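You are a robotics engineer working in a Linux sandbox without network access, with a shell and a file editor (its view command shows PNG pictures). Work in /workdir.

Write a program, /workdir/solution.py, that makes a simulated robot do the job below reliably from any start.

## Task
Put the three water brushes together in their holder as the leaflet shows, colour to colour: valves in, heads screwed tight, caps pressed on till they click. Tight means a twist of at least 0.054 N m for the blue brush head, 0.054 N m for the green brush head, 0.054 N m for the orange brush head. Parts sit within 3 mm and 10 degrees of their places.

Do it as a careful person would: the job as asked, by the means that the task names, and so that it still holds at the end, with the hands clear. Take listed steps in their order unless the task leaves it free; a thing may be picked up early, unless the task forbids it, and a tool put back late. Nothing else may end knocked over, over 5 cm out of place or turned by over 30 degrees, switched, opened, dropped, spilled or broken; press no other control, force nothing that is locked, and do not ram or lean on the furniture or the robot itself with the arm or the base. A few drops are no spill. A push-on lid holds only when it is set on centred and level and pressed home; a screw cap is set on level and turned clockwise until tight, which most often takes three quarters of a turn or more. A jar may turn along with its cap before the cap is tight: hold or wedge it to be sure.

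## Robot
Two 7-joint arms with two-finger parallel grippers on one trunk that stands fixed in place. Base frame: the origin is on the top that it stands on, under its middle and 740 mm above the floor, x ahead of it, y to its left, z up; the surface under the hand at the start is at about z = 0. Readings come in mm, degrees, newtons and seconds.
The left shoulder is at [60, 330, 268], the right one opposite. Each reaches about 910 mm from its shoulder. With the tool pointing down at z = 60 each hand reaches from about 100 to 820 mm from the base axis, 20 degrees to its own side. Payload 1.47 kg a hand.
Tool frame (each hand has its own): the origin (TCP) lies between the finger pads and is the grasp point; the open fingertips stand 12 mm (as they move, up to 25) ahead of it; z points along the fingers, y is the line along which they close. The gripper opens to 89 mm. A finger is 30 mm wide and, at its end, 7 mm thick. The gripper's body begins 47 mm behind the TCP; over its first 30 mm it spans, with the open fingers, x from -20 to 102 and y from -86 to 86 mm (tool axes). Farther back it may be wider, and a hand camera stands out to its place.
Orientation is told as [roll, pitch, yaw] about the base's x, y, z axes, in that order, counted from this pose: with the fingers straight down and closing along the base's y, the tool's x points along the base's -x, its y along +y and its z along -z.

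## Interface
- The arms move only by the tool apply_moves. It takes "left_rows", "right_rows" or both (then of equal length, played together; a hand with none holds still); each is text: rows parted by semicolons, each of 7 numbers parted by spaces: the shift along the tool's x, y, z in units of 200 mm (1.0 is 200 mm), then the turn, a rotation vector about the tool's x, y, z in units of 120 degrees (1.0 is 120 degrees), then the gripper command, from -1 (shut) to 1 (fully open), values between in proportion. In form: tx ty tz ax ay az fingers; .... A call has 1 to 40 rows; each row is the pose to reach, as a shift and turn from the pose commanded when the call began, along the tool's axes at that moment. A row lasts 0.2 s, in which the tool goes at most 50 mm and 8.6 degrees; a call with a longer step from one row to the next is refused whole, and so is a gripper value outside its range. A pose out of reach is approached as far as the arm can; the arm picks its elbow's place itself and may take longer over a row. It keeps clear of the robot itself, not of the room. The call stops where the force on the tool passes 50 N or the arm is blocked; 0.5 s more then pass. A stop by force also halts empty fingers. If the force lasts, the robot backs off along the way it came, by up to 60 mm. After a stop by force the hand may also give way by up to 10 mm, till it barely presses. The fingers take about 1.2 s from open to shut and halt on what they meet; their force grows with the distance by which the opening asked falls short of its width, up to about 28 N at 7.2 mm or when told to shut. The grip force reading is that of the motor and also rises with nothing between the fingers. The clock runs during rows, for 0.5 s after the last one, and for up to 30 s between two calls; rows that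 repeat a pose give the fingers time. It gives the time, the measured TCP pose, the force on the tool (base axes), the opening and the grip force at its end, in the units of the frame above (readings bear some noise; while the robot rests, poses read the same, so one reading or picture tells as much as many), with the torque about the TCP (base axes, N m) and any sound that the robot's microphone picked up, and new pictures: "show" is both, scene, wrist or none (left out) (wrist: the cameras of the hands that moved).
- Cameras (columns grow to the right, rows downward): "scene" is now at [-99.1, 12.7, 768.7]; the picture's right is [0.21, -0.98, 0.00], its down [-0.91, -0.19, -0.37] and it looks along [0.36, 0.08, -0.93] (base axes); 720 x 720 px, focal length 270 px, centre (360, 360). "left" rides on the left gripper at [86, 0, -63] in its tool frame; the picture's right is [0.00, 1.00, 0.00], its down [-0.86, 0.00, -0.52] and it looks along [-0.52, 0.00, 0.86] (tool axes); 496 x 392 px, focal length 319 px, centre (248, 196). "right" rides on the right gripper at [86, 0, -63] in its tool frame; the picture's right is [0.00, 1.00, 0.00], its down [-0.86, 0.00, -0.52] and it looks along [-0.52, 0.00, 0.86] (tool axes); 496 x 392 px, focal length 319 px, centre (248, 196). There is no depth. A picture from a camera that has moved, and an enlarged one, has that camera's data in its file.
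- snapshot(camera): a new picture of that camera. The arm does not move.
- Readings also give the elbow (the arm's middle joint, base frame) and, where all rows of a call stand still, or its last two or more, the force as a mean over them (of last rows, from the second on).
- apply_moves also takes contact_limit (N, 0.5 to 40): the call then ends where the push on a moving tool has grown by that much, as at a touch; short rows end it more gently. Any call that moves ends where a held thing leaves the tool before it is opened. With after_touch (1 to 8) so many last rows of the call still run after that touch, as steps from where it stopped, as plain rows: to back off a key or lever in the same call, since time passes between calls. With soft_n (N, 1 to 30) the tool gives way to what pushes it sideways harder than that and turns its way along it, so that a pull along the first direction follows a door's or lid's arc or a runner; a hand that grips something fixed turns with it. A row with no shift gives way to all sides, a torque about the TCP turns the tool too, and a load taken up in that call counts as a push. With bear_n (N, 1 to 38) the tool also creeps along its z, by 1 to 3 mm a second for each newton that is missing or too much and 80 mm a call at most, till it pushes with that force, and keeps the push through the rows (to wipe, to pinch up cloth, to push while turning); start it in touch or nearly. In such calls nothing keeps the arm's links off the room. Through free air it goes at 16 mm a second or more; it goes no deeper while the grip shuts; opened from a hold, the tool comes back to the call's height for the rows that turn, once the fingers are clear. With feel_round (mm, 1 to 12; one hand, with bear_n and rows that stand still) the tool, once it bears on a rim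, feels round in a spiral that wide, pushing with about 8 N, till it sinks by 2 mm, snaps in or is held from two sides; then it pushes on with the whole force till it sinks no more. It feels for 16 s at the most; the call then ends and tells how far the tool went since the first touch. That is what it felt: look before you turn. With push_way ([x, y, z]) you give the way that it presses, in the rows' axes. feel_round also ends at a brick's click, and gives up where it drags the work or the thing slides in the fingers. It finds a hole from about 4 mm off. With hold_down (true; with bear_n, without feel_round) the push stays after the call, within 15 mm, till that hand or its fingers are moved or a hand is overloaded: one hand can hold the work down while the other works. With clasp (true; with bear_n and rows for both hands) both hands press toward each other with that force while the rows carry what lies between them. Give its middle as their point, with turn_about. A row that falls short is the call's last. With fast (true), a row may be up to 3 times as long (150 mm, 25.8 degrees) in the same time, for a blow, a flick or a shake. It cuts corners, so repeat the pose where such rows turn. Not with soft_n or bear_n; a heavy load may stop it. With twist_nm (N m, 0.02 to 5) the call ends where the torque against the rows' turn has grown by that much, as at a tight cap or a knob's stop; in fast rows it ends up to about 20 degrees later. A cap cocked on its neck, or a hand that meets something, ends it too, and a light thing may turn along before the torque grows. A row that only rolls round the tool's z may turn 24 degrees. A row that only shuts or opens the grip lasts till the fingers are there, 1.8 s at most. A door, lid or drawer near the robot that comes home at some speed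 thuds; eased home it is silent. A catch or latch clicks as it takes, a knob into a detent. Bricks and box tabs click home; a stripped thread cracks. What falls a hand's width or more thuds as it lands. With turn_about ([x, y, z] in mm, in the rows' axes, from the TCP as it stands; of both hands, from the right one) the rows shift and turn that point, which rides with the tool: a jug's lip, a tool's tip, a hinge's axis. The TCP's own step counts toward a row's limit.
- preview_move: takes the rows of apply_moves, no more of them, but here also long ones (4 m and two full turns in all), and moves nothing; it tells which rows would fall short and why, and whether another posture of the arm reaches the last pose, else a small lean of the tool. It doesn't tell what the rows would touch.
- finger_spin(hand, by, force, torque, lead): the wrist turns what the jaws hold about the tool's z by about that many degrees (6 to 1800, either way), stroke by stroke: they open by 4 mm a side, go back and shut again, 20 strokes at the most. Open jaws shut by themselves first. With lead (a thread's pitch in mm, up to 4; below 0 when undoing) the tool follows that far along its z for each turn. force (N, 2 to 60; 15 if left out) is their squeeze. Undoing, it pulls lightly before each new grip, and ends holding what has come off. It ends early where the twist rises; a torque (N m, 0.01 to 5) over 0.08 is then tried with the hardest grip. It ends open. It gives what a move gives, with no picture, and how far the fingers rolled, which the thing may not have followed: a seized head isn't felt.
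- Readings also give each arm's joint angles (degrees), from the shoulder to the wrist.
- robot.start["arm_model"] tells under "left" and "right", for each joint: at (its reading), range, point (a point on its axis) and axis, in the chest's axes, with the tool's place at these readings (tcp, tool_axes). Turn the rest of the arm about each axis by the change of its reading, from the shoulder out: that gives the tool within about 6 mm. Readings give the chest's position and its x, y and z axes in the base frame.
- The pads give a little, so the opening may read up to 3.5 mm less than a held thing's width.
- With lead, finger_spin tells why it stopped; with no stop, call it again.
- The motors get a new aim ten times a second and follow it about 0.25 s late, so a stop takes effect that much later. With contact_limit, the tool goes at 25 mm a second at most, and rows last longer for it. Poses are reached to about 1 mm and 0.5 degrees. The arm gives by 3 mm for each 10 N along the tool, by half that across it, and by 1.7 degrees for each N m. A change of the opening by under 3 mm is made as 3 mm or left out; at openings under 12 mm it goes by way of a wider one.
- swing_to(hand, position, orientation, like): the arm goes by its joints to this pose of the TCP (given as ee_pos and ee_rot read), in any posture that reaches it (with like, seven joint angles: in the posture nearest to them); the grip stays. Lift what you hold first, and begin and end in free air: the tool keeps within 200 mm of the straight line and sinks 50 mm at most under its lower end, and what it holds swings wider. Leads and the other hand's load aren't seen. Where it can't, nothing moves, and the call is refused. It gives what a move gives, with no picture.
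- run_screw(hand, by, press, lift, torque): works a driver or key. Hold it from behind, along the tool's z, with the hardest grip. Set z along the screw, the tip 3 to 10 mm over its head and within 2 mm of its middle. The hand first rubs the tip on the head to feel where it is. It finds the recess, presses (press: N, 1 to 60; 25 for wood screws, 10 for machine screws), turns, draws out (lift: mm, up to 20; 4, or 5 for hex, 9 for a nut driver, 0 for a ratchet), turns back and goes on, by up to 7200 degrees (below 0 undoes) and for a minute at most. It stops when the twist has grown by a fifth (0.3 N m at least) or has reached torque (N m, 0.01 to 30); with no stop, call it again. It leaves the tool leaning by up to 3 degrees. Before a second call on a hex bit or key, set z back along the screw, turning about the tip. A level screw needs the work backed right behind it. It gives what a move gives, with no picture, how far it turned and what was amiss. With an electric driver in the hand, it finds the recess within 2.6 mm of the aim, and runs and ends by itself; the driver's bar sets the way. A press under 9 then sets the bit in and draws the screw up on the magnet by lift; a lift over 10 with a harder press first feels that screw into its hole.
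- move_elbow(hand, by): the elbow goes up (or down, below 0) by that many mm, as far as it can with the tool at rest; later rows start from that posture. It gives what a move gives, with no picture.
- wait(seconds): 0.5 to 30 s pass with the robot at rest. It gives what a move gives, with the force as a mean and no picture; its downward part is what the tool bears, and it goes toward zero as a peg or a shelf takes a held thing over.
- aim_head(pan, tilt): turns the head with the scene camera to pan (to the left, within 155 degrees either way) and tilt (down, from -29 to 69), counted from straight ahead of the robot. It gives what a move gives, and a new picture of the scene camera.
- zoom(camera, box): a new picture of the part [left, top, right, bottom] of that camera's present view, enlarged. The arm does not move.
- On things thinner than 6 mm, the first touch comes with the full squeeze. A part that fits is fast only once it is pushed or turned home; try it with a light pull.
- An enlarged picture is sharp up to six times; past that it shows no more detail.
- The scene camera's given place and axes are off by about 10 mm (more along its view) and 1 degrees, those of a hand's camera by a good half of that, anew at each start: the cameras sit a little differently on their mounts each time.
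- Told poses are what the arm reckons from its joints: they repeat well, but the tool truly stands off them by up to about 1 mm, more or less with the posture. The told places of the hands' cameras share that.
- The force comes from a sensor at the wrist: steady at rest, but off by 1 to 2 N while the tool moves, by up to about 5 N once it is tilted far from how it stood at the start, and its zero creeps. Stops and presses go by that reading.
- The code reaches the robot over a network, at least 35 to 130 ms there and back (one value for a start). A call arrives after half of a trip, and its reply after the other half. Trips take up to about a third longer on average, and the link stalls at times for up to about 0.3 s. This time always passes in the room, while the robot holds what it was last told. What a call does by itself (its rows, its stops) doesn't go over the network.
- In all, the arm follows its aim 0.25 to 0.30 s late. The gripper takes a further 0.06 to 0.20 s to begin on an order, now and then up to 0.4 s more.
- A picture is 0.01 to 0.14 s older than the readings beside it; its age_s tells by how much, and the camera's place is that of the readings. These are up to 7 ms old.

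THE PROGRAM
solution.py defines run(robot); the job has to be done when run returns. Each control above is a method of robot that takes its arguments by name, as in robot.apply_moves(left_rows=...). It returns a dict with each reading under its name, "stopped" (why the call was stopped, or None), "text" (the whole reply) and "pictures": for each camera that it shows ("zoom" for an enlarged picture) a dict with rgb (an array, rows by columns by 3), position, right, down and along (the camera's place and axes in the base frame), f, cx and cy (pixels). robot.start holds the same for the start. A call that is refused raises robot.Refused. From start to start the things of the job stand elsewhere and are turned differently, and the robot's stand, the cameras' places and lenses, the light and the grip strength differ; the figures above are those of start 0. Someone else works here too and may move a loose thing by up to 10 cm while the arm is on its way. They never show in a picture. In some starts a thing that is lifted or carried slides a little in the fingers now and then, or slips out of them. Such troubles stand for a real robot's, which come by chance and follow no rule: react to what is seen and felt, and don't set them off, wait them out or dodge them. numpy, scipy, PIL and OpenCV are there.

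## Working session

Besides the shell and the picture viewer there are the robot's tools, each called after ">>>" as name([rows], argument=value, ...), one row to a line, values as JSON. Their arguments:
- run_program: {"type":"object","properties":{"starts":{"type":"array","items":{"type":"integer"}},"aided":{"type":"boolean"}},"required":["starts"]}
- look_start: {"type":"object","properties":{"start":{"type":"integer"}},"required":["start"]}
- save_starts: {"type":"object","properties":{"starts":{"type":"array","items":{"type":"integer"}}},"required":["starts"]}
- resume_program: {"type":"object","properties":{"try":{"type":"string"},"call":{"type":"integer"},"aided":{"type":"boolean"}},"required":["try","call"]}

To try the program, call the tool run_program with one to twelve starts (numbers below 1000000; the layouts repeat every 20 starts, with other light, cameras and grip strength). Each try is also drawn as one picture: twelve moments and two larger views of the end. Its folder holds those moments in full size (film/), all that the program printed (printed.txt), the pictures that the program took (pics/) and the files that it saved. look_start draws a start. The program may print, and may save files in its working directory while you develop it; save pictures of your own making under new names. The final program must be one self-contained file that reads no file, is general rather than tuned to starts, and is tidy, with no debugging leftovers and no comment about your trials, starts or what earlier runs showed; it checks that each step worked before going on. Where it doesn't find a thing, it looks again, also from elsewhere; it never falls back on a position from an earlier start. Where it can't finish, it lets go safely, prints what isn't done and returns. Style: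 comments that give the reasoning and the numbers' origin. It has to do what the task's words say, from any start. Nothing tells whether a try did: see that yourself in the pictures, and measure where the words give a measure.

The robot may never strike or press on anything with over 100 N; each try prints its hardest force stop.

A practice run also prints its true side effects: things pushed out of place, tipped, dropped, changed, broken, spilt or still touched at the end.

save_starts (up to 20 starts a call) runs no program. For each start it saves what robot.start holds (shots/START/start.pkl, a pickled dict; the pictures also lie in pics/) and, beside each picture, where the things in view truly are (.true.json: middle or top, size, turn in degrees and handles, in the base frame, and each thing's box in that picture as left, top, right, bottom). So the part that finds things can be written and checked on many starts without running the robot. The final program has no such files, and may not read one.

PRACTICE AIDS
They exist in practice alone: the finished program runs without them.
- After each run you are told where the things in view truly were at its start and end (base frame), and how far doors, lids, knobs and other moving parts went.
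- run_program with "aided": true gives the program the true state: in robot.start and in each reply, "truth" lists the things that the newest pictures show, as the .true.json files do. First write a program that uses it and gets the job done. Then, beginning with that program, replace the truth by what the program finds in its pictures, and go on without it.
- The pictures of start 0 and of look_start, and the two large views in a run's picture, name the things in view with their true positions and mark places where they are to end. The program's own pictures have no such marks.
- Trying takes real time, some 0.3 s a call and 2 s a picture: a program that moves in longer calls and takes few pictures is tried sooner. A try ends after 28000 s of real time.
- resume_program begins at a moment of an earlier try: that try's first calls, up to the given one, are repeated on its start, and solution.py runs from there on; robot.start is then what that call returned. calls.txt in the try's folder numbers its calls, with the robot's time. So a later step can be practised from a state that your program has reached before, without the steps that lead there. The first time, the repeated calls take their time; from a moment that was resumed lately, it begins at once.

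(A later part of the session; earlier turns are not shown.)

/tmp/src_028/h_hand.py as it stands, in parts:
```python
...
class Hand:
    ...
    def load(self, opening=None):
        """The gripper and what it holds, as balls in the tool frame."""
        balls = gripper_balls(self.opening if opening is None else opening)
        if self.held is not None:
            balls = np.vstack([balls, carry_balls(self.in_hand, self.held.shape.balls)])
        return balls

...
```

>>> run_program(starts=[4301,5122,7343,9164,2485,6606,8827,3148,1269,7790])

```text
start 4301: the program ran to its end; ended at 1766 s after 975 calls; force stops 0; side effects: none; picture: runs/029_start4301/film.png
truly, at the start (base frame, mm): blue brush barrel middle [326.0, 306.0, 8.0], turned -83.0 degrees; flow valve middle [354.0, 45.0, 9.0], turned 38.0 degrees; green brush barrel middle [299.0, 379.0, 8.0], turned -86.0 degrees; flow valve middle [387.0, 74.0, 9.0], turned 41.0 degrees; orange brush barrel middle [411.0, 210.0, 8.0], turned -58.0 degrees; flow valve middle [448.0, 27.0, 9.0], turned 66.0 degrees; blue brush head middle [189.0, -120.0, 12.0], turned 71.0 degrees; blue brush cap middle [176.0, -150.0, 10.0], turned -77.0 degrees; green brush head middle [157.0, -9.0, 8.0], turned -39.0 degrees; green brush cap middle [342.0, -23.0, 18.0], turned -21.0 degrees; orange brush head middle [423.0, -121.0, 8.0], turned 25.0 degrees; orange brush cap middle [238.0, 210.0, 10.0], turned -177.0 degrees; water brush leaflet middle [590.0, 157.0, 133.0], turned -91.0 degrees; peg board middle [284.0, -120.0, 11.0], turned -89.0 degrees
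truly, at the end (base frame, mm): blue brush barrel middle [315.0, 148.0, 56.0], turned 179.0 degrees; green brush barrel middle [315.0, 90.0, 56.0], turned -180.0 degrees; orange brush barrel middle [315.0, 32.0, 56.0], turned 179.0 degrees; blue brush head middle [315.0, 148.0, 120.0], turned 21.0 degrees; blue brush cap middle [315.0, 148.0, 133.0], turned -47.0 degrees; green brush head middle [315.0, 90.0, 120.0], turned -10.0 degrees; green brush cap middle [315.0, 90.0, 133.0], turned 9.0 degrees; orange brush head middle [315.0, 32.0, 120.0], turned -169.0 degrees; orange brush cap middle [315.0, 32.0, 133.0], turned -129.0 degrees
Done: orange barrel
Done: green barrel
Done: blue barrel
Done: valve of the orange brush
Done: valve of the green brush
Done: valve of the blue brush
Done: orange head
Done: green head
Done: blue head
Done: orange cap
Done: green cap
Done: blue cap
All three brushes are put together.

start 5122: the program ran to its end; ended at 1586 s after 902 calls; force stops 0; side effects: none; picture: runs/029_start5122/film.png
truly, at the start (base frame, mm): blue brush barrel middle [459.0, 296.0, 8.0], turned -101.0 degrees; flow valve middle [311.0, 284.0, 9.0], turned -79.0 degrees; green brush barrel middle [335.0, 478.0, 8.0], turned -122.0 degrees; flow valve middle [451.0, 10.0, 9.0], turned -153.0 degrees; orange brush barrel middle [350.0, 373.0, 8.0], turned -65.0 degrees; flow valve middle [297.0, 157.0, 9.0], turned -159.0 degrees; blue brush head middle [228.0, 140.0, 8.0], turned 131.0 degrees; blue brush cap middle [225.0, 74.0, 10.0], turned 54.0 degrees; green brush head middle [486.0, 111.0, 8.0], turned -158.0 degrees; green brush cap middle [280.0, 204.0, 10.0], turned -167.0 degrees; orange brush head middle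 [203.0, 0.0, 8.0], turned -157.0 degrees; orange brush cap middle [435.0, 91.0, 10.0], turned 160.0 degrees; peg board middle [345.0, -25.0, 11.0], turned -90.0 degrees; water brush leaflet middle [636.0, 75.0, 133.0], turned -92.0 degrees
truly, at the end (base frame, mm): blue brush barrel middle [365.0, 248.0, 56.0], turned -180.0 degrees; flow valve middle [365.0, 132.0, 104.0], turned 28.0 degrees; green brush barrel middle [365.0, 190.0, 56.0], turned -180.0 degrees; orange brush barrel middle [365.0, 132.0, 56.0], turned -1.0 degrees; flow valve middle [365.0, 248.0, 104.0], turned -27.0 degrees; blue brush head middle [365.0, 248.0, 120.0], turned -50.0 degrees; blue brush cap middle [365.0, 248.0, 133.0], turned -80.0 degrees; green brush head middle [365.0, 190.0, 120.0], turned -50.0 degrees; green brush cap middle [365.0, 190.0, 133.0], turned 107.0 degrees; orange brush head middle [365.0, 132.0, 120.0], turned -151.0 degrees; orange brush cap middle [365.0, 132.0, 133.0], turned -129.0 degrees
Done: orange barrel
Done: green barrel
Done: blue barrel
Done: valve of the orange brush
Done: valve of the green brush
Done: valve of the blue brush
Done: orange head
Done: green head
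Done: blue head
Done: orange cap
Done: green cap
Done: blue cap
All three brushes are put together.

start 7343: the program ran to its end; ended at 3593 s after 1669 calls; force stops 0; side effects: none; picture: runs/029_start7343/film.png
truly, at the start (base frame, mm): blue brush barrel middle [246.0, 353.0, 8.0], turned -105.0 degrees; flow valve middle [125.0, -71.0, 9.0], turned 113.0 degrees; green brush barrel middle [446.0, 338.0, 8.0], turned -101.0 degrees; flow valve middle [441.0, -99.0, 9.0], turned 78.0 degrees; orange brush barrel middle [285.0, 279.0, 8.0], turned -119.0 degrees; flow valve middle [177.0, 71.0, 9.0], turned -27.0 degrees; blue brush head middle [217.0, -36.0, 8.0], turned 18.0 degrees; blue brush cap middle [265.0, -194.0, 10.0], turned 47.0 degrees; green brush head middle [198.0, 4.0, 8.0], turned -60.0 degrees; green brush cap middle [410.0, 68.0, 10.0], turned 15.0 degrees; orange brush head middle [449.0, 20.0, 8.0], turned -177.0 degrees; orange brush cap middle [294.0, 235.0, 10.0], turned 35.0 degrees; water brush leaflet middle [610.0, 68.0, 133.0], turned -84.0 degrees; peg board middle [335.0, -86.0, 11.0], turned -89.0 degrees; palette disc middle [385.0, -378.0, 18.0], turned -90.0 degrees
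truly, at the end (base frame, mm): blue brush barrel middle [365.0, 198.0, 56.0], turned 180.0 degrees; green brush barrel middle [365.0, 140.0, 56.0], turned 179.0 degrees; orange brush barrel middle [365.0, 82.0, 56.0], turned -95.0 degrees; blue brush head middle [365.0, 198.0, 120.0], turned -52.0 degrees; blue brush cap middle [365.0, 198.0, 133.0], turned -11.0 degrees; green brush head middle [365.0, 140.0, 120.0], turned 102.0 degrees; green brush cap middle [365.0, 141.0, 133.0], turned 151.0 degrees; orange brush head middle [365.0, 82.0, 120.0], turned 104.0 degrees; orange brush cap middle [-27.0, 188.0, 10.0], turned -140.0 degrees
Done: orange barrel
Done: green barrel
Done: blue barrel
Done: valve of the orange brush
Done: valve of the green brush
Done: valve of the blue brush
Done: orange head
Done: green head
Done: blue head
Setback: the orange cap has slipped out of the fingers
Setback: not to be seen: orange cap
Setback: not to be seen: orange cap
Setback: not to be seen: orange cap
Setback: not to be seen: orange cap
Done: green cap
Done: blue cap
Setback: not to be seen: orange cap
Setback: not to be seen: orange cap
Setback: not to be seen: orange cap
Setback: not to be seen: orange cap
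Setback: not to be seen: orange cap
Not done: orange cap

start 9164: the program ran to its end; ended at 1613 s after 919 calls; force stops 0; side effects: none; picture: runs/029_start9164/film.png
truly, at the start (base frame, mm): blue brush barrel middle [254.0, 288.0, 8.0], turned -96.0 degrees; flow valve middle [375.0, 169.0, 9.0], turned 107.0 degrees; green brush barrel middle [267.0, 372.0, 8.0], turned -127.0 degrees; flow valve middle [192.0, 206.0, 9.0], turned 65.0 degrees; orange brush barrel middle [294.0, 224.0, 8.0], turned -118.0 degrees; flow valve middle [472.0, -113.0, 9.0], turned -147.0 degrees; blue brush head middle [445.0, -192.0, 8.0], turned -106.0 degrees; blue brush cap middle [175.0, 109.0, 10.0], turned 161.0 degrees; green brush head middle [165.0, 7.0, 8.0], turned 68.0 degrees; orange brush head middle [403.0, 14.0, 8.0], turned 13.0 degrees; orange brush cap middle [215.0, 27.0, 10.0], turned -179.0 degrees; water brush leaflet middle [572.0, 166.0, 133.0], turned -94.0 degrees; peg board middle [295.0, -125.0, 11.0], turned -90.0 degrees
truly, at the end (base frame, mm): blue brush barrel middle [315.0, 148.0, 56.0], turned 178.0 degrees; flow valve middle [316.0, 31.0, 104.0], turned 1.0 degrees; green brush barrel middle [315.0, 90.0, 56.0], turned -90.0 degrees; flow valve middle [315.0, 148.0, 104.0], turned 93.0 degrees; orange brush barrel middle [315.0, 32.0, 56.0], turned 0.0 degrees; blue brush head middle [315.0, 148.0, 120.0], turned -36.0 degrees; blue brush cap middle [315.0, 148.0, 133.0], turned 104.0 degrees; green brush head middle [315.0, 90.0, 120.0], turned -50.0 degrees; green brush cap middle [315.0, 90.0, 133.0], turned -26.0 degrees; orange brush head middle [316.0, 31.0, 120.0], turned -130.0 degrees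; orange brush cap middle [316.0, 31.0, 133.0], turned -143.0 degrees
Setback: the fingers met something on their way to the orange barrel
Done: orange barrel
Done: green barrel
Done: blue barrel
Done: valve of the orange brush
Done: valve of the green brush
Done: valve of the blue brush
Done: orange head
Done: green head
Done: blue head
Done: orange cap
Done: green cap
Done: blue cap
All three brushes are put together.

start 2485: the program ran to its end; ended at 1738 s after 999 calls; force stops 0; side effects: none; picture: runs/029_start2485/film.png
truly, at the start (base frame, mm): blue brush barrel middle [358.0, 343.0, 8.0], turned -93.0 degrees; flow valve middle [230.0, 343.0, 9.0], turned -148.0 degrees; green brush barrel middle [443.0, 431.0, 8.0], turned -75.0 degrees; flow valve middle [329.0, 100.0, 9.0], turned 161.0 degrees; orange brush barrel middle [358.0, 298.0, 8.0], turned -88.0 degrees; flow valve middle [131.0, -87.0, 9.0], turned 6.0 degrees; blue brush head middle [208.0, -54.0, 8.0], turned -154.0 degrees; blue brush cap middle [299.0, 213.0, 10.0], turned 92.0 degrees; green brush head middle [380.0, -53.0, 22.0], turned -51.0 degrees; green brush cap middle [469.0, -182.0, 10.0], turned 4.0 degrees; orange brush head middle [442.0, -172.0, 8.0], turned 161.0 degrees; orange brush cap middle [226.0, 67.0, 10.0], turned -166.0 degrees; water brush leaflet middle [604.0, 30.0, 133.0], turned -91.0 degrees; peg board middle [345.0, -114.0, 11.0], turned -89.0 degrees; palette disc middle [385.0, -378.0, 18.0], turned -90.0 degrees
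truly, at the end (base frame, mm): blue brush barrel middle [365.0, 198.0, 56.0], turned -180.0 degrees; flow valve middle [365.0, 82.0, 104.0], turned -136.0 degrees; green brush barrel middle [365.0, 140.0, 56.0], turned 179.0 degrees; flow valve middle [365.0, 199.0, 104.0], turned -49.0 degrees; orange brush barrel middle [365.0, 82.0, 56.0], turned 0.0 degrees; flow valve middle [366.0, 140.0, 104.0], turned 26.0 degrees; blue brush head middle [365.0, 198.0, 120.0], turned -50.0 degrees; blue brush cap middle [365.0, 198.0, 133.0], turned 129.0 degrees; green brush head middle [365.0, 140.0, 120.0], turned -12.0 degrees; green brush cap middle [365.0, 140.0, 133.0], turned -66.0 degrees; orange brush head middle [365.0, 82.0, 120.0], turned -160.0 degrees; orange brush cap middle [365.0, 82.0, 133.0], turned -168.0 degrees
Done: orange barrel
Done: green barrel
Done: blue barrel
Done: valve of the orange brush
Done: valve of the green brush
Done: valve of the blue brush
Done: orange head
Done: green head
Done: blue head
Done: orange cap
Done: green cap
Done: blue cap
All three brushes are put together.

start 6606: the program ran to its end; ended at 1925 s after 1022 calls; force stops 0; side effects: none; picture: runs/029_start6606/film.png
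truly, at the start (base frame, mm): blue brush barrel middle [294.0, 346.0, 8.0], turned -76.0 degrees; flow valve middle [208.0, 316.0, 9.0], turned 102.0 degrees; green brush barrel middle [301.0, 421.0, 8.0], turned -65.0 degrees; flow valve middle [386.0, 160.0, 9.0], turned -71.0 degrees; orange brush barrel middle [333.0, 296.0, 8.0], turned -90.0 degrees; flow valve middle [188.0, -70.0, 9.0], turned 43.0 degrees; blue brush head middle [375.0, -220.0, 8.0], turned 159.0 degrees; blue brush cap middle [191.0, -139.0, 10.0], turned 35.0 degrees; green brush head middle [176.0, 215.0, 8.0], turned -137.0 degrees; green brush cap middle [332.0, 24.0, 10.0], turned -67.0 degrees; orange brush head middle [383.0, -81.0, 8.0], turned -9.0 degrees; orange brush cap middle [422.0, 85.0, 10.0], turned 44.0 degrees; peg board middle [295.0, -75.0, 11.0], turned -90.0 degrees; water brush leaflet middle [576.0, 194.0, 133.0], turned -86.0 degrees; palette disc middle [335.0, -378.0, 18.0], turned -90.0 degrees
truly, at the end (base frame, mm): blue brush barrel middle [315.0, 198.0, 56.0], turned 179.0 degrees; green brush barrel middle [315.0, 140.0, 56.0], turned 180.0 degrees; orange brush barrel middle [315.0, 82.0, 56.0], turned -1.0 degrees; blue brush head middle [315.0, 198.0, 120.0], turned -31.0 degrees; blue brush cap middle [315.0, 198.0, 133.0], turned -30.0 degrees; green brush head middle [315.0, 140.0, 120.0], turned -11.0 degrees; green brush cap middle [315.0, 140.0, 133.0], turned 108.0 degrees; orange brush head middle [315.0, 82.0, 120.0], turned 121.0 degrees; orange brush cap middle [315.0, 82.0, 133.0], turned -129.0 degrees
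Done: orange barrel
Done: green barrel
Done: blue barrel
Done: valve of the orange brush
Done: valve of the green brush
Done: valve of the blue brush
Done: orange head
Done: green head
Done: blue head
Setback: the fingers did not shut on the orange cap as they should
Done: orange cap
Done: green cap
Done: blue cap
All three brushes are put together.

start 8827: the program ran to its end; ended at 1942 s after 1064 calls; force stops 0; side effects: none; picture: runs/029_start8827/film.png
truly, at the start (base frame, mm): blue brush barrel middle [185.0, 212.0, 8.0], turned -98.0 degrees; flow valve middle [315.0, -13.0, 15.0], turned -28.0 degrees; green brush barrel middle [160.0, 276.0, 8.0], turned -66.0 degrees; flow valve middle [234.0, 13.0, 9.0], turned -57.0 degrees; orange brush barrel middle [393.0, 250.0, 8.0], turned -91.0 degrees; flow valve middle [455.0, 0.0, 9.0], turned 30.0 degrees; blue brush cap middle [256.0, -42.0, 24.0], turned -24.0 degrees; green brush head middle [414.0, 130.0, 8.0], turned -169.0 degrees; orange brush head middle [435.0, -77.0, 8.0], turned 52.0 degrees; orange brush cap middle [373.0, 195.0, 10.0], turned -83.0 degrees; water brush leaflet middle [587.0, 164.0, 133.0], turned -92.0 degrees; peg board middle [293.0, -122.0, 11.0], turned -93.0 degrees; palette disc middle [335.0, -428.0, 18.0], turned -90.0 degrees
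truly, at the end (base frame, mm): blue brush barrel middle [315.0, 148.0, 56.0], turned 179.0 degrees; flow valve middle [315.0, 148.0, 104.0], turned 32.0 degrees; green brush barrel middle [315.0, 90.0, 56.0], turned 178.0 degrees; flow valve middle [315.0, 90.0, 104.0], turned -155.0 degrees; orange brush barrel middle [315.0, 32.0, 56.0], turned 0.0 degrees; flow valve middle [315.0, 32.0, 104.0], turned 153.0 degrees; blue brush head middle [315.0, 149.0, 120.0], turned -52.0 degrees; blue brush cap middle [315.0, 149.0, 133.0], turned -29.0 degrees; green brush head middle [315.0, 90.0, 120.0], turned -51.0 degrees; green brush cap middle [315.0, 90.0, 133.0], turned -97.0 degrees; orange brush head middle [315.0, 32.0, 120.0], turned -131.0 degrees; orange brush cap middle [315.0, 32.0, 133.0], turned 52.0 degrees
Done: orange barrel
Done: green barrel
Done: blue barrel
Done: valve of the orange brush
Setback: the fingers did not shut on the valve of the green brush as they should
Done: valve of the green brush
Done: valve of the blue brush
Done: orange head
Done: green head
Done: blue head
Done: orange cap
Done: green cap
Done: blue cap
All three brushes are put together.

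start 3148: the program ran to its end; ended at 1755 s after 960 calls; force stops 0; side effects: none; picture: runs/029_start3148/film.png
truly, at the start (base frame, mm): blue brush barrel middle [234.0, 290.0, 8.0], turned -82.0 degrees; flow valve middle [166.0, 249.0, 9.0], turned 43.0 degrees; green brush barrel middle [345.0, 395.0, 8.0], turned -98.0 degrees; flow valve middle [464.0, -138.0, 9.0], turned 48.0 degrees; orange brush barrel middle [345.0, 256.0, 8.0], turned -122.0 degrees; flow valve middle [421.0, -182.0, 9.0], turned 160.0 degrees; blue brush cap middle [184.0, -36.0, 10.0], turned 176.0 degrees; green brush head middle [444.0, 48.0, 8.0], turned -86.0 degrees; green brush cap middle [200.0, -107.0, 10.0], turned -14.0 degrees; orange brush head middle [228.0, -6.0, 8.0], turned 95.0 degrees; orange brush cap middle [383.0, -22.0, 10.0], turned -29.0 degrees; water brush leaflet middle [587.0, 89.0, 133.0], turned -89.0 degrees; peg board middle [295.0, -125.0, 11.0], turned -90.0 degrees; palette disc middle [335.0, -428.0, 18.0], turned -90.0 degrees
truly, at the end (base frame, mm): blue brush barrel middle [315.0, 148.0, 56.0], turned 90.0 degrees; green brush barrel middle [315.0, 90.0, 56.0], turned 179.0 degrees; orange brush barrel middle [315.0, 32.0, 56.0], turned 0.0 degrees; blue brush head middle [315.0, 148.0, 120.0], turned 110.0 degrees; blue brush cap middle [315.0, 148.0, 133.0], turned -15.0 degrees; green brush head middle [315.0, 90.0, 120.0], turned -29.0 degrees; green brush cap middle [315.0, 90.0, 133.0], turned -29.0 degrees; orange brush head middle [315.0, 32.0, 120.0], turned -151.0 degrees; orange brush cap middle [315.0, 32.0, 133.0], turned -130.0 degrees
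Done: orange barrel
Done: green barrel
Done: blue barrel
Done: valve of the orange brush
Done: valve of the green brush
Done: valve of the blue brush
Done: orange head
Done: green head
Done: blue head
Setback: the fingers did not shut on the orange cap as they should
Done: orange cap
Done: green cap
Done: blue cap
All three brushes are put together.

start 1269: the program ran to its end; ended at 1861 s after 1104 calls; force stops 0; side effects: none; picture: runs/029_start1269/film.png
truly, at the start (base frame, mm): blue brush barrel middle [288.0, 350.0, 8.0], turned -106.0 degrees; flow valve middle [419.0, 262.0, 9.0], turned 101.0 degrees; green brush barrel middle [473.0, 378.0, 8.0], turned -103.0 degrees; flow valve middle [451.0, 155.0, 9.0], turned -87.0 degrees; orange brush barrel middle [343.0, 299.0, 8.0], turned -86.0 degrees; flow valve middle [359.0, 31.0, 12.0], turned 169.0 degrees; blue brush head middle [206.0, 50.0, 8.0], turned -156.0 degrees; blue brush cap middle [413.0, 108.0, 10.0], turned -11.0 degrees; green brush head middle [324.0, 243.0, 8.0], turned -90.0 degrees; green brush cap middle [490.0, 41.0, 10.0], turned 27.0 degrees; orange brush head middle [354.0, -186.0, 8.0], turned -135.0 degrees; orange brush cap middle [239.0, 201.0, 10.0], turned -83.0 degrees; water brush leaflet middle [642.0, 56.0, 133.0], turned -92.0 degrees; peg board middle [345.0, -75.0, 11.0], turned -90.0 degrees; palette disc middle [385.0, -378.0, 18.0], turned -90.0 degrees
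truly, at the end (base frame, mm): blue brush barrel middle [365.0, 198.0, 56.0], turned -180.0 degrees; flow valve middle [365.0, 81.0, 104.0], turned 110.0 degrees; green brush barrel middle [365.0, 140.0, 56.0], turned -180.0 degrees; flow valve middle [365.0, 140.0, 104.0], turned -41.0 degrees; orange brush barrel middle [365.0, 82.0, 56.0], turned 0.0 degrees; flow valve middle [365.0, 199.0, 104.0], turned -142.0 degrees; blue brush head middle [365.0, 198.0, 120.0], turned 110.0 degrees; blue brush cap middle [365.0, 198.0, 133.0], turned -28.0 degrees; green brush head middle [365.0, 140.0, 120.0], turned -162.0 degrees; green brush cap middle [365.0, 140.0, 133.0], turned -48.0 degrees; orange brush head middle [365.0, 82.0, 120.0], turned -151.0 degrees; orange brush cap middle [366.0, 82.0, 133.0], turned -161.0 degrees
Setback: the orange barrel does not go in
Done: orange barrel
Done: green barrel
Done: blue barrel
Done: valve of the orange brush
Done: valve of the green brush
Done: valve of the blue brush
Done: orange head
Done: green head
Setback: the robot refused swing_to: it found no way there; nothing moved
Setback: the robot refused swing_to: it found no way there; nothing moved
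Done: blue head
Done: orange cap
Done: green cap
Done: blue cap
All three brushes are put together.

start 7790: the program ran to its end; ended at 1770 s after 1025 calls; force stops 0; side effects: none; picture: runs/029_start7790/film.png
truly, at the start (base frame, mm): blue brush barrel middle [342.0, 350.0, 8.0], turned -106.0 degrees; flow valve middle [230.0, 252.0, 9.0], turned 160.0 degrees; green brush barrel middle [393.0, 415.0, 8.0], turned -65.0 degrees; flow valve middle [360.0, -208.0, 9.0], turned 119.0 degrees; orange brush barrel middle [271.0, 185.0, 8.0], turned -65.0 degrees; flow valve middle [429.0, 154.0, 9.0], turned -163.0 degrees; blue brush head middle [309.0, 106.0, 8.0], turned -105.0 degrees; blue brush cap middle [267.0, 49.0, 10.0], turned -114.0 degrees; green brush head middle [245.0, -25.0, 8.0], turned 160.0 degrees; green brush cap middle [231.0, -98.0, 10.0], turned -48.0 degrees; orange brush head middle [369.0, 19.0, 8.0], turned -125.0 degrees; orange brush cap middle [437.0, 60.0, 10.0], turned 145.0 degrees; peg board middle [345.0, -75.0, 11.0], turned -90.0 degrees; water brush leaflet middle [608.0, 180.0, 133.0], turned -81.0 degrees; palette disc middle [385.0, -378.0, 18.0], turned -90.0 degrees
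truly, at the end (base frame, mm): blue brush barrel middle [365.0, 198.0, 56.0], turned 179.0 degrees; flow valve middle [365.0, 198.0, 104.0], turned -149.0 degrees; green brush barrel middle [365.0, 140.0, 56.0], turned 179.0 degrees; orange brush barrel middle [365.0, 82.0, 56.0], turned -90.0 degrees; flow valve middle [365.0, 83.0, 104.0], turned -139.0 degrees; blue brush head middle [365.0, 198.0, 120.0], turned -31.0 degrees; blue brush cap middle [364.0, 198.0, 133.0], turned -28.0 degrees; green brush head middle [365.0, 140.0, 120.0], turned -11.0 degrees; green brush cap middle [365.0, 140.0, 133.0], turned -8.0 degrees; orange brush head middle [365.0, 82.0, 120.0], turned -54.0 degrees; orange brush cap middle [365.0, 82.0, 133.0], turned -167.0 degrees
Done: orange barrel
Done: green barrel
Done: blue barrel
Done: valve of the orange brush
Done: valve of the green brush
Done: valve of the blue brush
Done: orange head
Done: green head
Done: blue head
Done: orange cap
Done: green cap
Done: blue cap
All three brushes are put together.
```

```bash
cd /workdir; head -c 600 runs/029_start7343/calls.txt; wc -l runs/029_start7343/calls.txt; grep -n -iE 'left the|slip|thud|stopp' runs/029_start7343/calls.txt | cut -c1-220 | tail -20; ls runs/029_start7343 runs/029_start7343/film
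```

```text
1 1.6 s apply_moves
2 5.4 s swing_to
3 6.6 s apply_moves
4 8.2 s swing_to
5 9.7 s swing_to
6 10.5 s apply_moves
7 10.6 s snapshot
8 11.6 s apply_moves
9 13.9 s swing_to
10 14.7 s apply_moves
11 14.8 s snapshot
12 16.1 s apply_moves
13 17.8 s swing_to
14 18.6 s apply_moves
15 18.7 s snapshot
16 19.8 s apply_moves
17 21.7 s swing_to
18 21.8 s snapshot
19 24.2 s swing_to
20 27.4 s swing_to
21 28.3 s apply_moves
22 28.4 s snapshot
23 29.5 s apply_moves
24 33.3 s swing_to
25 33.4 s snapshot
26 36.2 s swing_to
27 37.1 s apply_moves
28 37.1 s snapshot
29 38.3 s apply_moves
30 39.6 s swing_to
31 39.7 1664 runs/029_start7343/calls.txt
runs/029_start7343:
calls.txt
film
film.png
pics
printed.txt
solution.py

runs/029_start7343/film:
00_0s.png
01_95s.png
02_166s.png
03_363s.png
04_560s.png
05_949s.png
06_1170s.png
07_1636s.png
08_2017s.png
09_2762s.png
10_3235s.png
11_3593s.png
```

View /workdir/runs/029_start7343/film.png

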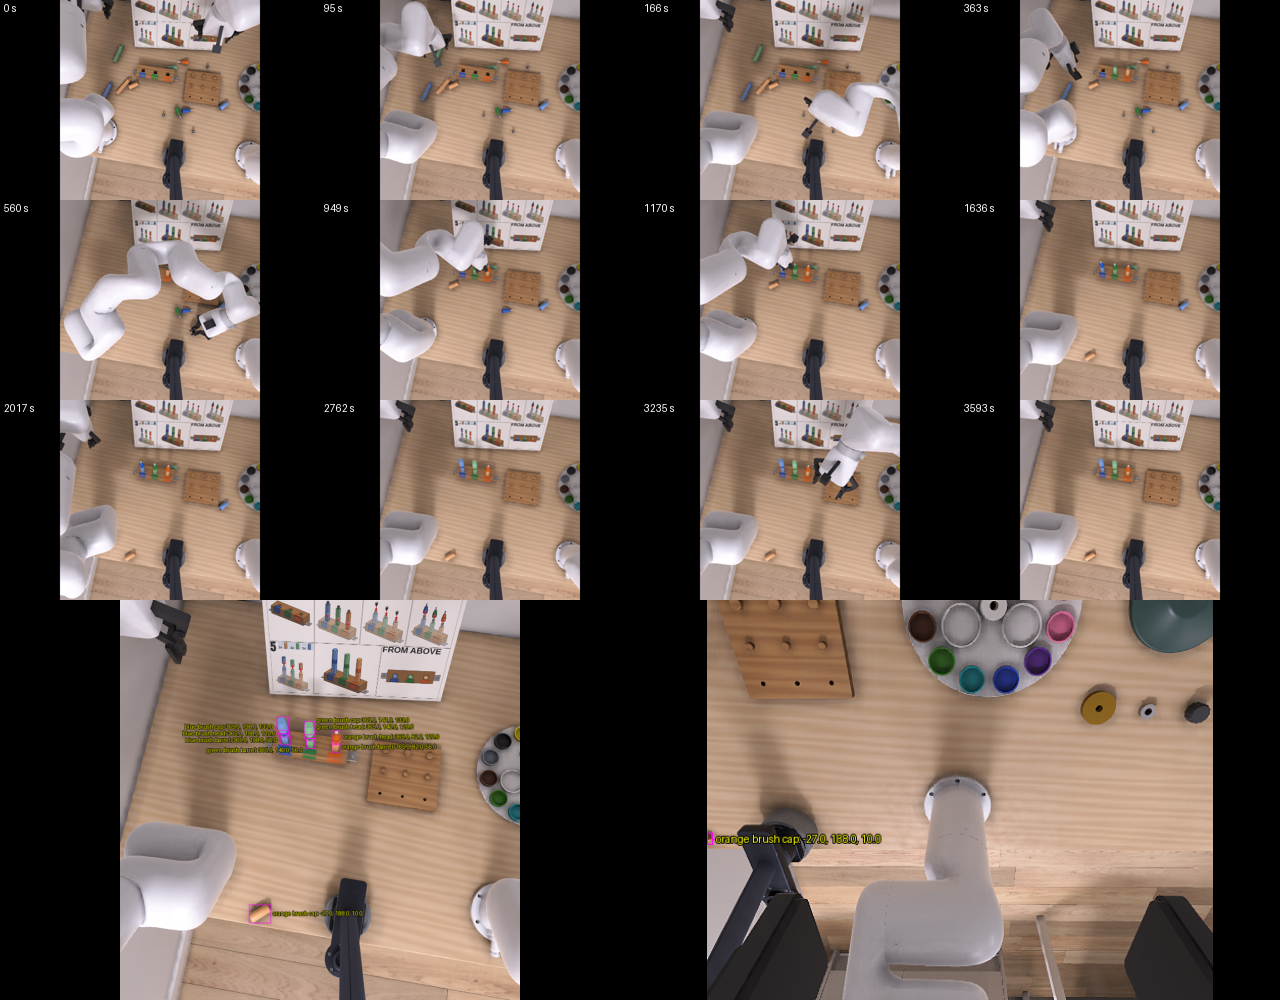

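```bash
cd /workdir; awk '$2>1215 && $2<1400' runs/029_start7343/calls.txt | awk '{printf "%s:%s:%s ", $1,int($2),substr($4,1,4)}'; echo; ls runs/029_start7343/pics | grep png | awk -F_ '$1+0>=720 && $1+0<=830' | tr '\n' ' '; cat dev/mont.py | head -20; sed -n 80,140p dev/harness.py
```

```text
693:1215:swin 694:1217:swin 695:1218:appl 696:1218:zoom 697:1219:appl 698:1219:zoom 699:1220:appl 700:1222:appl 701:1223:appl 702:1224:appl 703:1227:appl 704:1229:appl 705:1230:appl 706:1231:appl 707:1233:appl 708:1234:swin 709:1237:swin 710:1238:swin 711:1242:swin 712:1242:snap 713:1245:swin 714:1245:snap 715:1248:swin 716:1248:snap 717:1250:swin 718:1250:snap 719:1254:swin 720:1256:appl 721:1260:swin 722:1260:snap 723:1264:swin 724:1264:snap 725:1267:swin 726:1267:snap 727:1269:swin 728:1269:snap 729:1279:swin 730:1283:swin 731:1283:zoom 732:1287:swin 733:1287:zoom 734:1293:swin 735:1295:swin 736:1295:zoom 737:1297:appl 738:1300:swin 739:1300:zoom 740:1308:swin 741:1311:swin 742:1311:zoom 743:1314:swin 744:1315:zoom 745:1322:swin 746:1322:zoom 747:1326:swin 748:1326:zoom 749:1331:swin 750:1331:zoom 751:1335:swin 752:1335:zoom 753:1340:swin 754:1344:swin 755:1344:snap 756:1346:swin 757:1346:snap 758:1348:swin 759:1348:snap 760:1351:swin 761:1351:snap 762:1355:swin 763:1358:swin 764:1358:snap 765:1361:swin 766:1361:snap 767:1363:swin 768:1363:snap 769:1365:swin 770:1365:snap 771:1379:swin 772:1379:zoom 773:1383:swin 774:1383:zoom 775:1389:swin 776:1389:zoom 777:1393:swin 778:1396:swin 779:1396:zoom 
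745_zoom.png 750_zoom.png 752_zoom.png 767_left.png 769_left.png 771_left.png 773_left.png 777_right.png 779_right.png 781_right.png 783_right.png 786_zoom.png 788_zoom.png 791_zoom.png 795_zoom.png 798_zoom.png 800_zoom.png 802_zoom.png 804_zoom.png 806_zoom.png 808_zoom.png 811_left.png 813_left.png 815_left.png 817_left.png 820_right.png 822_right.png 824_right.png 826_right.png 829_zoom.png import sys
from PIL import Image, ImageDraw
import os
out=sys.argv[1]; cols=int(sys.argv[2]); fs=sys.argv[3:]
sc=float(os.environ.get('SC','1'))
ims=[Image.open(f).convert('RGB') for f in fs]
ims=[i.resize((int(i.width*sc),int(i.height*sc)),Image.LANCZOS) for i in ims]
w=max(i.width for i in ims); h=max(i.height for i in ims)
M=Image.new('RGB',(w*cols,h*((len(ims)+cols-1)//cols)))
for k,i in enumerate(ims):
    ImageDraw.Draw(i).text((3,3),os.path.basename(fs[k]),fill=(255,255,0))
    M.paste(i,((k%cols)*w,(k//cols)*h))
M.save(out)
def _route(s,goal):
    try: return _route0(s,goal)
    except Setback:
        ends=np.array([s.q,goal]); print('* NOWAY',s.name,np.degrees(ends).round().tolist(),s.room(ends).round().tolist(),[f.name for f in _tb.extract_stack()[-6:-2]]); _state([s,s.other],'route',goal=goal); raise
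Hand.route=_route
def plan_nudge(part,hands):
    _state(hands,'drag',part=hands[0].world.parts.index(part)); return _drag0(part,hands)
def plan_putting_aside(hand,part,hands):
    _state(hands,'aside',hand=hand.name,part=hand.world.parts.index(part)); return _aside0(hand,part,hands)

def _fresh(robot):
    """a new program in the middle of an earlier try: what was seated then is told to it"""
    global add_holder
    d,call=FRESH; first=load_calls(d+'/calls.pkl',0)[0][2]
    REC.start=dict(first); REC.start.update({k:v for k,v in robot.start.items() if k!='pictures'})
    REC.f=open('calls.pkl','wb'); REC._keep('start',{},REC.start)
    seated,done,n=[],[],0
    with open(d+'/cases.pkl','rb') as f:
        while True:
            try: c=_pk.load(f)
            except Exception: break
            if c['call']<=call and c['parts']: seated=[p[3] for p in c['parts']]
    for l in open(d+'/log.txt'):
        if l.startswith('  #'): n=int(l.split()[0][1:])
        if l.startswith('Done') and n<=call: done.append(l[6:].strip())
    add0,mount0=add_holder,Job.mount
    def add_holder(world,place):
        add0(world,place)
        for p,s in zip(world.parts,seated):
            if s: p.seated,p.pose=True,world.seat(p)@shift(z=THREAD_RISE*(p.kind=='head' and str(p) not in done))
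    Job.mount=lambda s,p: True if str(p) in done else mount0(s,p)
    Job.awkward_parts=lambda s: []
```

```bash
cd /workdir; cat > dev/seq.py <<'E'
# seq.py RUN : compact sequence of calls of an un-aided try (a=apply, s=swing, Z=zoom, P=snapshot) with picture names
import sys,os,re
d='/workdir/runs/'+sys.argv[1]
calls=[l.split() for l in open(d+'/calls.txt')]
pics=sorted((f for f in os.listdir(d+'/pics') if f.endswith('png') and not f.startswith('000')),key=lambda f:int(f.split('_')[0]))
a,b=(float(x) for x in sys.argv[2:4])
k=0;out=''
for c in calls:
    n,t,m=int(c[0]),float(c[1]),c[3]
    s={'apply_moves':'a','swing_to':'s'}.get(m,'?')
    if m in('zoom','snapshot'): s=f' [{n}@{t:.0f} {pics[k][:-4]}] ' if k<len(pics) else 'Z'; k+=1
    if a<=t<=b: out+=s
print(out,len(pics),k)
E
python dev/seq.py 029_start7343 1190 1250; python dev/seq.py 029_start6606 1350 1600;  python dev/seq.py 029_start3148 1200 1450
```

```text
aaaaaaaaaaass [691@1209 745_zoom] sssa [696@1218 750_zoom] a [698@1220 752_zoom] aaaaaaaaassss [712@1243 767_left] s [714@1246 769_left] s [716@1249 771_left]  455 455
sssssaa [705@1358 761_zoom] a [707@1360 763_zoom] aas [711@1365 767_zoom]  [712@1366 768_zoom] a [714@1368 770_zoom]  [715@1369 771_zoom] aasaasassaa [727@1393 783_zoom] a [729@1394 785_zoom] aaaaaaaaaaaaaaaaaaaaaaaaaaaaaaaaaaaaaaaaaaaaaaaassas [782@1520 840_zoom] sassa [788@1532 846_zoom] a [790@1534 848_zoom] aaaaaaaaaaass [804@1559 863_zoom] ss [807@1566 866_zoom] sss [811@1578 870_left] s [813@1581 872_left] s [815@1585 874_left] s [817@1587 876_left] ss [820@1594 879_right] s [822@1599 881_right]  184 184
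aa [650@1201 702_zoom] a [652@1203 704_zoom] aaaaaaaaaaaaaaaaaaaaaaaaaaaaaaaaaaaaaaaaaaaaaaaassss [705@1328 759_zoom] ssa [709@1339 763_zoom] a [711@1340 765_zoom] aaaaaaaaassas [725@1364 779_zoom] ssa [729@1372 783_zoom] asas [734@1383 788_left] s [736@1386 790_left] s [738@1388 793_left] s [740@1391 795_left] ss [743@1397 798_right] s [745@1401 800_right] s [747@1404 802_right] s [749@1406 804_right] s [751@1415 806_zoom] s [753@1418 808_zoom] sssssa [760@1435 815_zoom] a [762@1437 817_zoom] aaaaaaaa 167 167
```

```bash
cd /workdir; P=runs/029_start7343/pics; Q=runs/029_start6606/pics; R=runs/029_start3148/pics; SC=0.75 python dev/mont.py pics/m.png 4 $P/750_zoom.png $P/752_zoom.png $P/767_left.png $P/769_left.png $Q/846_zoom.png $Q/848_zoom.png $Q/863_zoom.png $Q/866_zoom.png $R/763_zoom.png $R/765_zoom.png $R/779_zoom.png $R/783_zoom.png
```

```text
(no output)
```

View /workdir/pics/m.png

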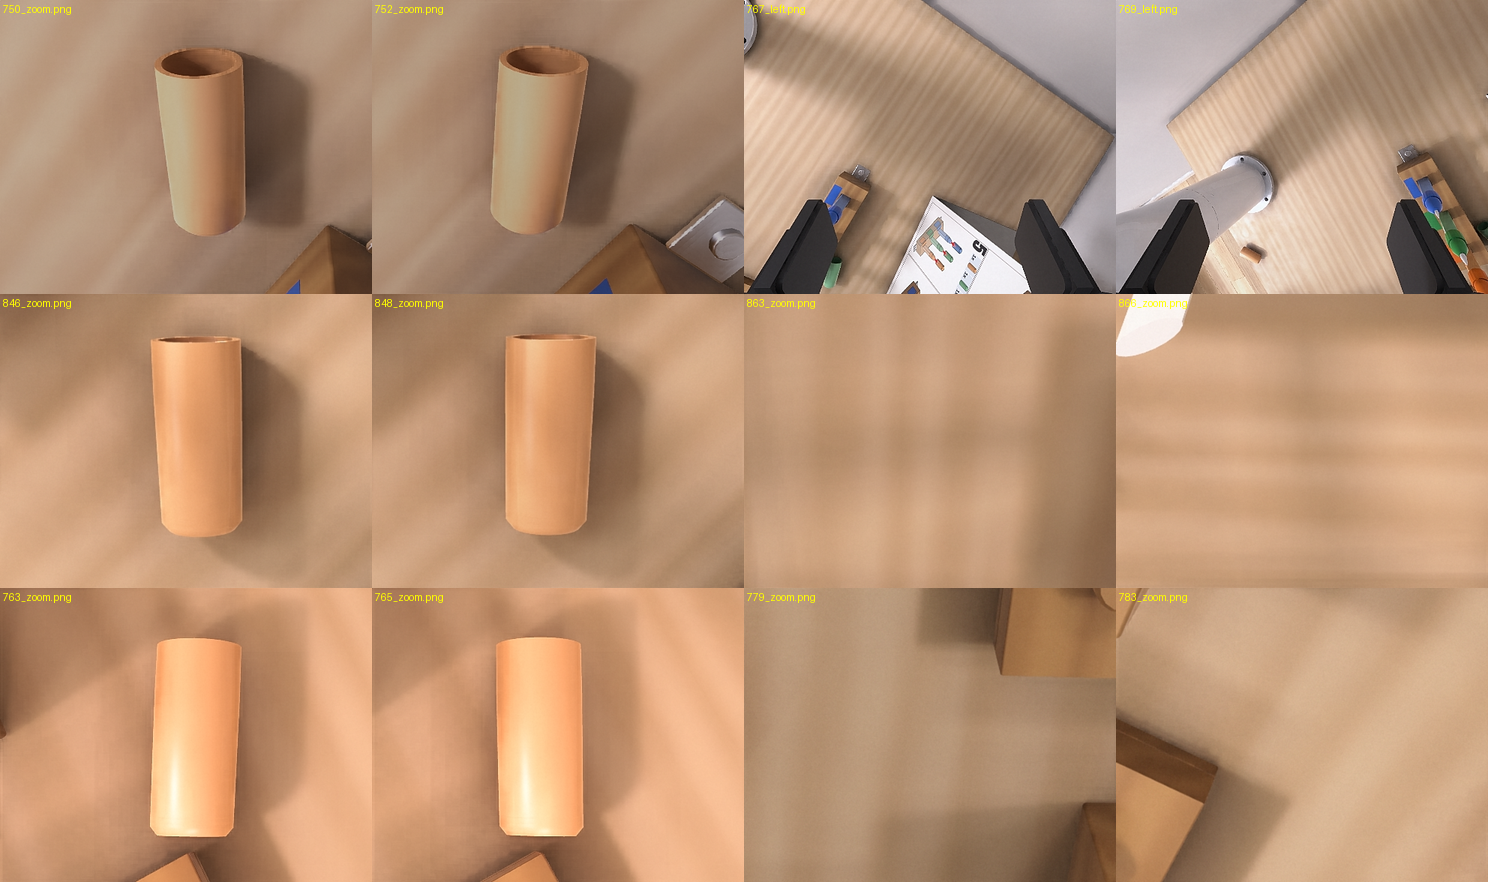

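```bash
cd /workdir; export OMP_NUM_THREADS=1; cat dev/t42.py; python dev/t42.py '02[4568]_*' 2>&1 | cut -c1-200 | tail -40; cat dev/t40.py
```

```text
import glob,pickle,re,sys,numpy as np
for d in sorted(glob.glob('/workdir/runs/'+sys.argv[1])):
    ev=[];n=0
    for l in open(d+'/log.txt'):
        if l.startswith('  #'): n=int(l.split()[0][1:]); last=l
        m=re.match(r'Setback: the (.*?) (has slipped|is not where|is not seen well)|Setback: the fingers did not shut on the (.*?) as',l)
        if m: ev.append((n,m.group(1) or m.group(3),m.group(2) or 'no shut',last))
    if not ev: continue
    f=open(d+'/calls.pkl','rb'); T=[]; 
    while True:
        try: c=pickle.load(f)
        except Exception: break
        T.append((c[2].get('truth') or [],{h:c[2].get(h+'_ee_pos') for h in('left','right')},c[0]) if isinstance(c[2],dict) else ([],{},c[0]))
    for n,name,what,last in ev:
        key='flow valve' if 'valve' in name else name.replace(' ',' brush ')
        seq=[]
        for k in range(max(0,n-25),min(n+45,len(T))):
            ts=[t for t in T[k][0] if t['name']==key and not(key=='flow valve' and t['centre'][2]==104)]
            s=' '.join('(%d,%d,%d)t%d'%(*t['centre'],t['tilt']) for t in ts)
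            if s and (not seq or seq[-1][1]!=s): seq.append((k,s))
        before=[s for s in seq if s[0]<n][-2:]; after=[s for s in seq if s[0]>=n][:2]
        print(d[-11:],n,name[:12],what,T[n][2],last.split()[4:7] if what=='has slipped' else '','|',before,'->',after)
024_start20 1039 blue cap no shut zoom  | [(1014, '(307,274,10)t90'), (1021, '(271,235,10)t90')] -> [(1074, '(270,235,10)t90'), (1075, '(270,234,65)t90')]
024_start21 254 blue barrel is not where apply_moves  | [(229, '(326,306,8)t90')] -> []
024_start21 283 blue barrel is not where apply_moves  | [(258, '(326,306,8)t90')] -> []
024_start21 312 blue barrel is not where apply_moves  | [(287, '(326,306,8)t90')] -> [(347, '(326,306,61)t90'), (348, '(286,201,92)t62')]
024_start21 948 blue cap no shut zoom  | [(930, '(143,-69,10)t90'), (931, '(137,-68,10)t90')] -> [(986, '(136,-69,10)t90'), (987, '(144,-57,63)t90')]
024_start22 681 orange cap has slipped apply_moves ['[441.6,', '111.7,', '84.0]'] | [(656, '(435,91,10)t90')] -> [(681, '(414,90,10)t90'), (682, '(403,93,10)t90')]
024_start22 723 orange cap has slipped swing_to ['[220.0,', '-22.0,', '82.0]'] | [(721, '(403,94,145)t90'), (722, '(297,1,74)t119')] -> [(723, '(243,-10,10)t90'), (724, '(242,-7,10)t90')]
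024_start22 892 blue cap has slipped swing_to ['[262.1,', '95.1,', '124.8]'] | [(867, '(225,74,10)t90'), (891, '(225,74,64)t90')] -> [(892, '(178,132,11)t88'), (893, '(180,131,10)t90')]
024_start27 690 orange cap is not where apply_moves  | [(665, '(373,195,10)t90'), (685, '(430,134,10)t90')] -> []
024_start28 274 valve of the no shut zoom  | [(261, '(217,317,9)t180 (464,-138,9)t0 (421,-182,9)t0'), (262, '(218,319,9)t180 (464,-138,9)t0 (421,-182,9)t0')] -> [(310, '(218,319,9)t179 (464,-138,9)t0 
025_start31 722 orange cap has slipped swing_to ['[432.2,', '-178.3,', '161.5]'] | [(720, '(355,-211,64)t90'), (721, '(355,-212,85)t90')] -> [(722, '(492,-174,10)t90'), (723, '(491,-172,10)t90')]
025_start34 235 orange barre is not seen well zoom  | [(230, '(265,98,128)t35'), (231, '(265,98,113)t35')] -> [(236, '(265,98,128)t35'), (237, '(265,98,127)t35')]
025_start34 514 valve of the no shut zoom  | [(489, '(86,154,9)t0'), (498, '(88,213,10)t132')] -> []
025_start36 301 valve of the is not where apply_moves  | [(276, '(339,274,9)t0 (359,87,9)t0 (293,-132,9)t0'), (296, '(339,274,9)t0 (359,87,9)t0 (358,-131,9)t180')] -> [(344, '(339,274,9)t0 (359,86,9)t
026_start40 472 valve of the has slipped apply_moves ['[105.8,', '-41.6,', '162.3]'] | [(470, '(79,-19,9)t1'), (471, '(100,-36,57)t1')] -> [(472, '(102,-39,55)t9'), (473, '(143,-59,9)t180')]
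026_start44 716 orange cap has slipped swing_to ['[219.1,', '18.7,', '253.4]'] | [(714, '(221,-4,168)t90'), (715, '(216,-5,197)t83')] -> [(716, '(333,-281,17)t70'), (717, '(333,-285,10)t90')]
026_start52 256 green barrel is not seen well zoom  | [(249, '(315,190,108)t0'), (254, '(314,189,99)t0')] -> [(257, '(315,190,126)t0'), (259, '(314,190,126)t0')]
026_start52 388 valve of the no shut zoom  | [(363, '(381,246,9)t0 (315,-175,9)t0 (366,189,9)t0'), (376, '(381,246,9)t0 (403,-144,9)t180 (366,189,9)t0')] -> [(423, '(381,246,9)t0 (403,-144,10)t175 (36
exec(open('/workdir/dev/st.py').read())
import time,sys
def play(world,hands,part,noise=0,rng=None):
    out=[]; t=time.time()
    for step in range(7):
        g=None
        for one in [part]+neighbours(part,world):
            g=plan_grasp(one,hands)
            if g is not None: break
        if g is not None:
            if one is part: return True,' '.join(out)+f' grasp {g.cost:.1f} {time.time()-t:.0f}s'
            out.append(f'aside({one})'); one.pose=None; continue
        p=plan_nudge(part,hands)
        if p is None:
            out.append('NONE'); part.failures+=2
            if part.failures>3: break
            continue
        p.part.pose=p.after; out.append(('' if p.part is part else str(p.part)+':')+('roll' if p.rolls else 'push')+('L' if p.tool[2,2]>-.99 else '')+str(p.stroke[:2].round().astype(int).tolist()).replace(' ',''))
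    return False,' '.join(out)+f' {time.time()-t:.0f}s'
if __name__=='__main__':
  for run in sys.argv[1:]:
    for s in states(run):
        if s['what']!='drag': continue
        world,H=restore(s); part=world.parts[s['kw']['part']]; part.failures=0
        print(run,s['call'],part,play(world,list(H.values()),part),flush=True)
```

```bash
cd /workdir; export OMP_NUM_THREADS=1; cat > dev/t43.py <<'E'
# in-hand history of each pick: the part's centre in the tool frame, from truth
import glob,pickle,re,sys,numpy as np
from scipy.spatial.transform import Rotation as R
D=np.diag([-1.,1,-1])
for d in sorted(glob.glob('/workdir/runs/'+sys.argv[1])):
    f=open(d+'/calls.pkl','rb'); hist={'left':None,'right':None}; n=-1; out=[]
    while True:
        try: c=pickle.load(f)
        except Exception: break
        n+=1; r=c[2]
        if not isinstance(r,dict): continue
        for h in hist:
            w=r[h+'_grip_width']; P=np.array(r[h+'_ee_pos']); M=R.from_euler('xyz',r[h+'_ee_rot'],degrees=True).as_matrix()@D
            holding=r[h+'_grasp_force']>8 and 8<w<23
            if holding:
                if hist[h] is None: hist[h]=dict(n=n,z=P[2],rows=[],w=w,F=r[h+'_grasp_force'])
                for t in r.get('truth') or []:
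                    loc=(np.array(t['centre'])-P)@M
                    if abs(loc[1])<3 and np.linalg.norm(loc)<60 and re.search(sys.argv[2],t['name']): hist[h]['rows'].append((n,t['name'],loc))
            elif hist[h] is not None:
                H=hist[h]; hist[h]=None
                if H['z']<70 and H['rows']:
                    name=H['rows'][0][1]; L=np.array([x[2] for x in H['rows'] if x[1]==name]); 
                    mv=L-L[0]; k=np.linalg.norm(mv,axis=1).argmax()
                    if len(sys.argv)>3 or np.linalg.norm(mv[k])>2.5 or w<3: out.append(f"{H['n']} {name.split()[0][:2]}{name.split()[-1][:1]} at{L[0][::2].round().astype(int).tolist()} mv{mv[k][::2].round().astype(int).tolist()}{' OUT' if w<8 else ''}")
    print(d[-11:],' | '.join(out).replace(', ',','))
E
python dev/t43.py '02[68]_*' cap all; python dev/t43.py '02[45]_*' cap
```

```text
Traceback (most recent call last):
  File "/workdir/dev/t43.py", line 13, in <module>
    w=r[h+'_grip_width']; P=np.array(r[h+'_ee_pos']); M=R.from_euler('xyz',r[h+'_ee_rot'],degrees=True).as_matrix()@D
      ~^^^^^^^^^^^^^^^^^
KeyError: 'left_grip_width'
Traceback (most recent call last):
  File "/workdir/dev/t43.py", line 13, in <module>
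    w=r[h+'_grip_width']; P=np.array(r[h+'_ee_pos']); M=R.from_euler('xyz',r[h+'_ee_rot'],degrees=True).as_matrix()@D
      ~^^^^^^^^^^^^^^^^^
KeyError: 'left_grip_width'
```

```bash
cd /workdir; export OMP_NUM_THREADS=1; sed -i "s/if not isinstance(r,dict): continue/if not isinstance(r,dict) or 'left_grip_width' not in r or 'right_grip_width' not in r: continue/" dev/t43.py; python dev/t43.py '02[68]_*' cap all; python dev/t43.py '02[45]_*' cap
```

```text
026_start36 766 orc at[21,15] mv[0,1] | 833 grc at[-5,21] mv[1,1] | 897 blc at[3,29] mv[-1,0]
026_start40 211 blc at[-22,15] mv[-1,0] | 512 grc at[-40,-39] mv[0,0] | 992 orc at[22,16] mv[1,-1] | 1061 grc at[22,25] mv[0,-1] | 1132 blc at[-6,19] mv[0,-2]
026_start43 693 orc at[4,16] mv[0,-2] | 759 grc at[21,25] mv[-1,-1] | 827 blc at[21,24] mv[0,0]
026_start44 710 orc at[21,15] mv[0,0] OUT | 756 orc at[-23,25] mv[1,0] | 786 orc at[-14,14] mv[0,1] | 855 grc at[12,27] mv[1,0] | 938 blc at[3,29] mv[0,-1]
026_start45 738 orc at[21,25] mv[1,-1] | 798 grc at[12,26] mv[0,0] | 871 blc at[-5,20] mv[1,-1]
026_start46 204 grc at[2,23] mv[-1,-1] | 854 orc at[-15,14] mv[0,-1] | 922 grc at[2,29] mv[0,-1] | 983 blc at[-6,19] mv[-1,-1]
026_start50 1100 orc at[9,28] mv[-1,-1] | 1174 grc at[12,23] mv[0,1] | 1243 blc at[10,28] mv[1,0]
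026_start52 992 orc at[-17,9] mv[-1,0] | 1062 grc at[9,28] mv[-1,0] | 1125 blc at[-16,10] mv[-2,0]
028_start41 728 orc at[3,16] mv[0,-1] | 794 grc at[11,28] mv[-2,1] | 855 blc at[-4,22] mv[-1,-1]
028_start42 701 orc at[-10,17] mv[-1,-1] | 780 grc at[-5,18] mv[-1,0] | 853 blc at[-10,16] mv[-1,1]
028_start55 192 grc at[13,22] mv[0,0] | 793 orc at[-15,19] mv[-1,1] | 856 grc at[-6,19] mv[0,0] | 921 blc at[4,20] mv[-2,0]
028_start56 819 orc at[3,19] mv[0,0] | 883 grc at[-4,23] mv[0,-1] | 947 blc at[4,30] mv[-1,0]
028_start57 134 orc at[-5,18] mv[0,0] | 166 grc at[4,17] mv[0,1] | 829 orc at[-11,16] mv[2,-1] | 898 grc at[-15,15] mv[2,-1] | 968 blc at[-13,15] mv[3,0]
028_start59 728 orc at[-6,18] mv[-2,1] | 790 grc at[20,25] mv[0,0] | 865 blc at[-7,18] mv[1,1]
028_start60 211 blc at[-5,16] mv[0,1] | 869 orc at[12,17] mv[-1,-1] | 936 grc at[9,28] mv[-1,-1] | 1009 blc at[-6,22] mv[1,0]
028_start70 196 blc at[-10,16] mv[1,1] | 891 orc at[-7,19] mv[-1,-1] | 957 grc at[12,22] mv[0,1] | 1023 blc at[-10,16] mv[1,0]
024_start20 
024_start21 805 orc at[-5,15] mv[-2,-1]
024_start22 680 orc at[8,27] mv[0,0] OUT | 719 orc at[15,23] mv[-1,0] OUT | 890 blc at[-17,10] mv[0,0] OUT
024_start27 795 grc at[21,19] mv[0,2] | 861 blc at[8,26] mv[0,3]
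024_start28 
024_start29 
025_start31 719 orc at[-17,9] mv[0,0] OUT | 756 orc at[2,24] mv[2,-2]
025_start33 
025_start34 
025_start35 
025_start36 
025_start37 
025_start38 
025_start39 
```

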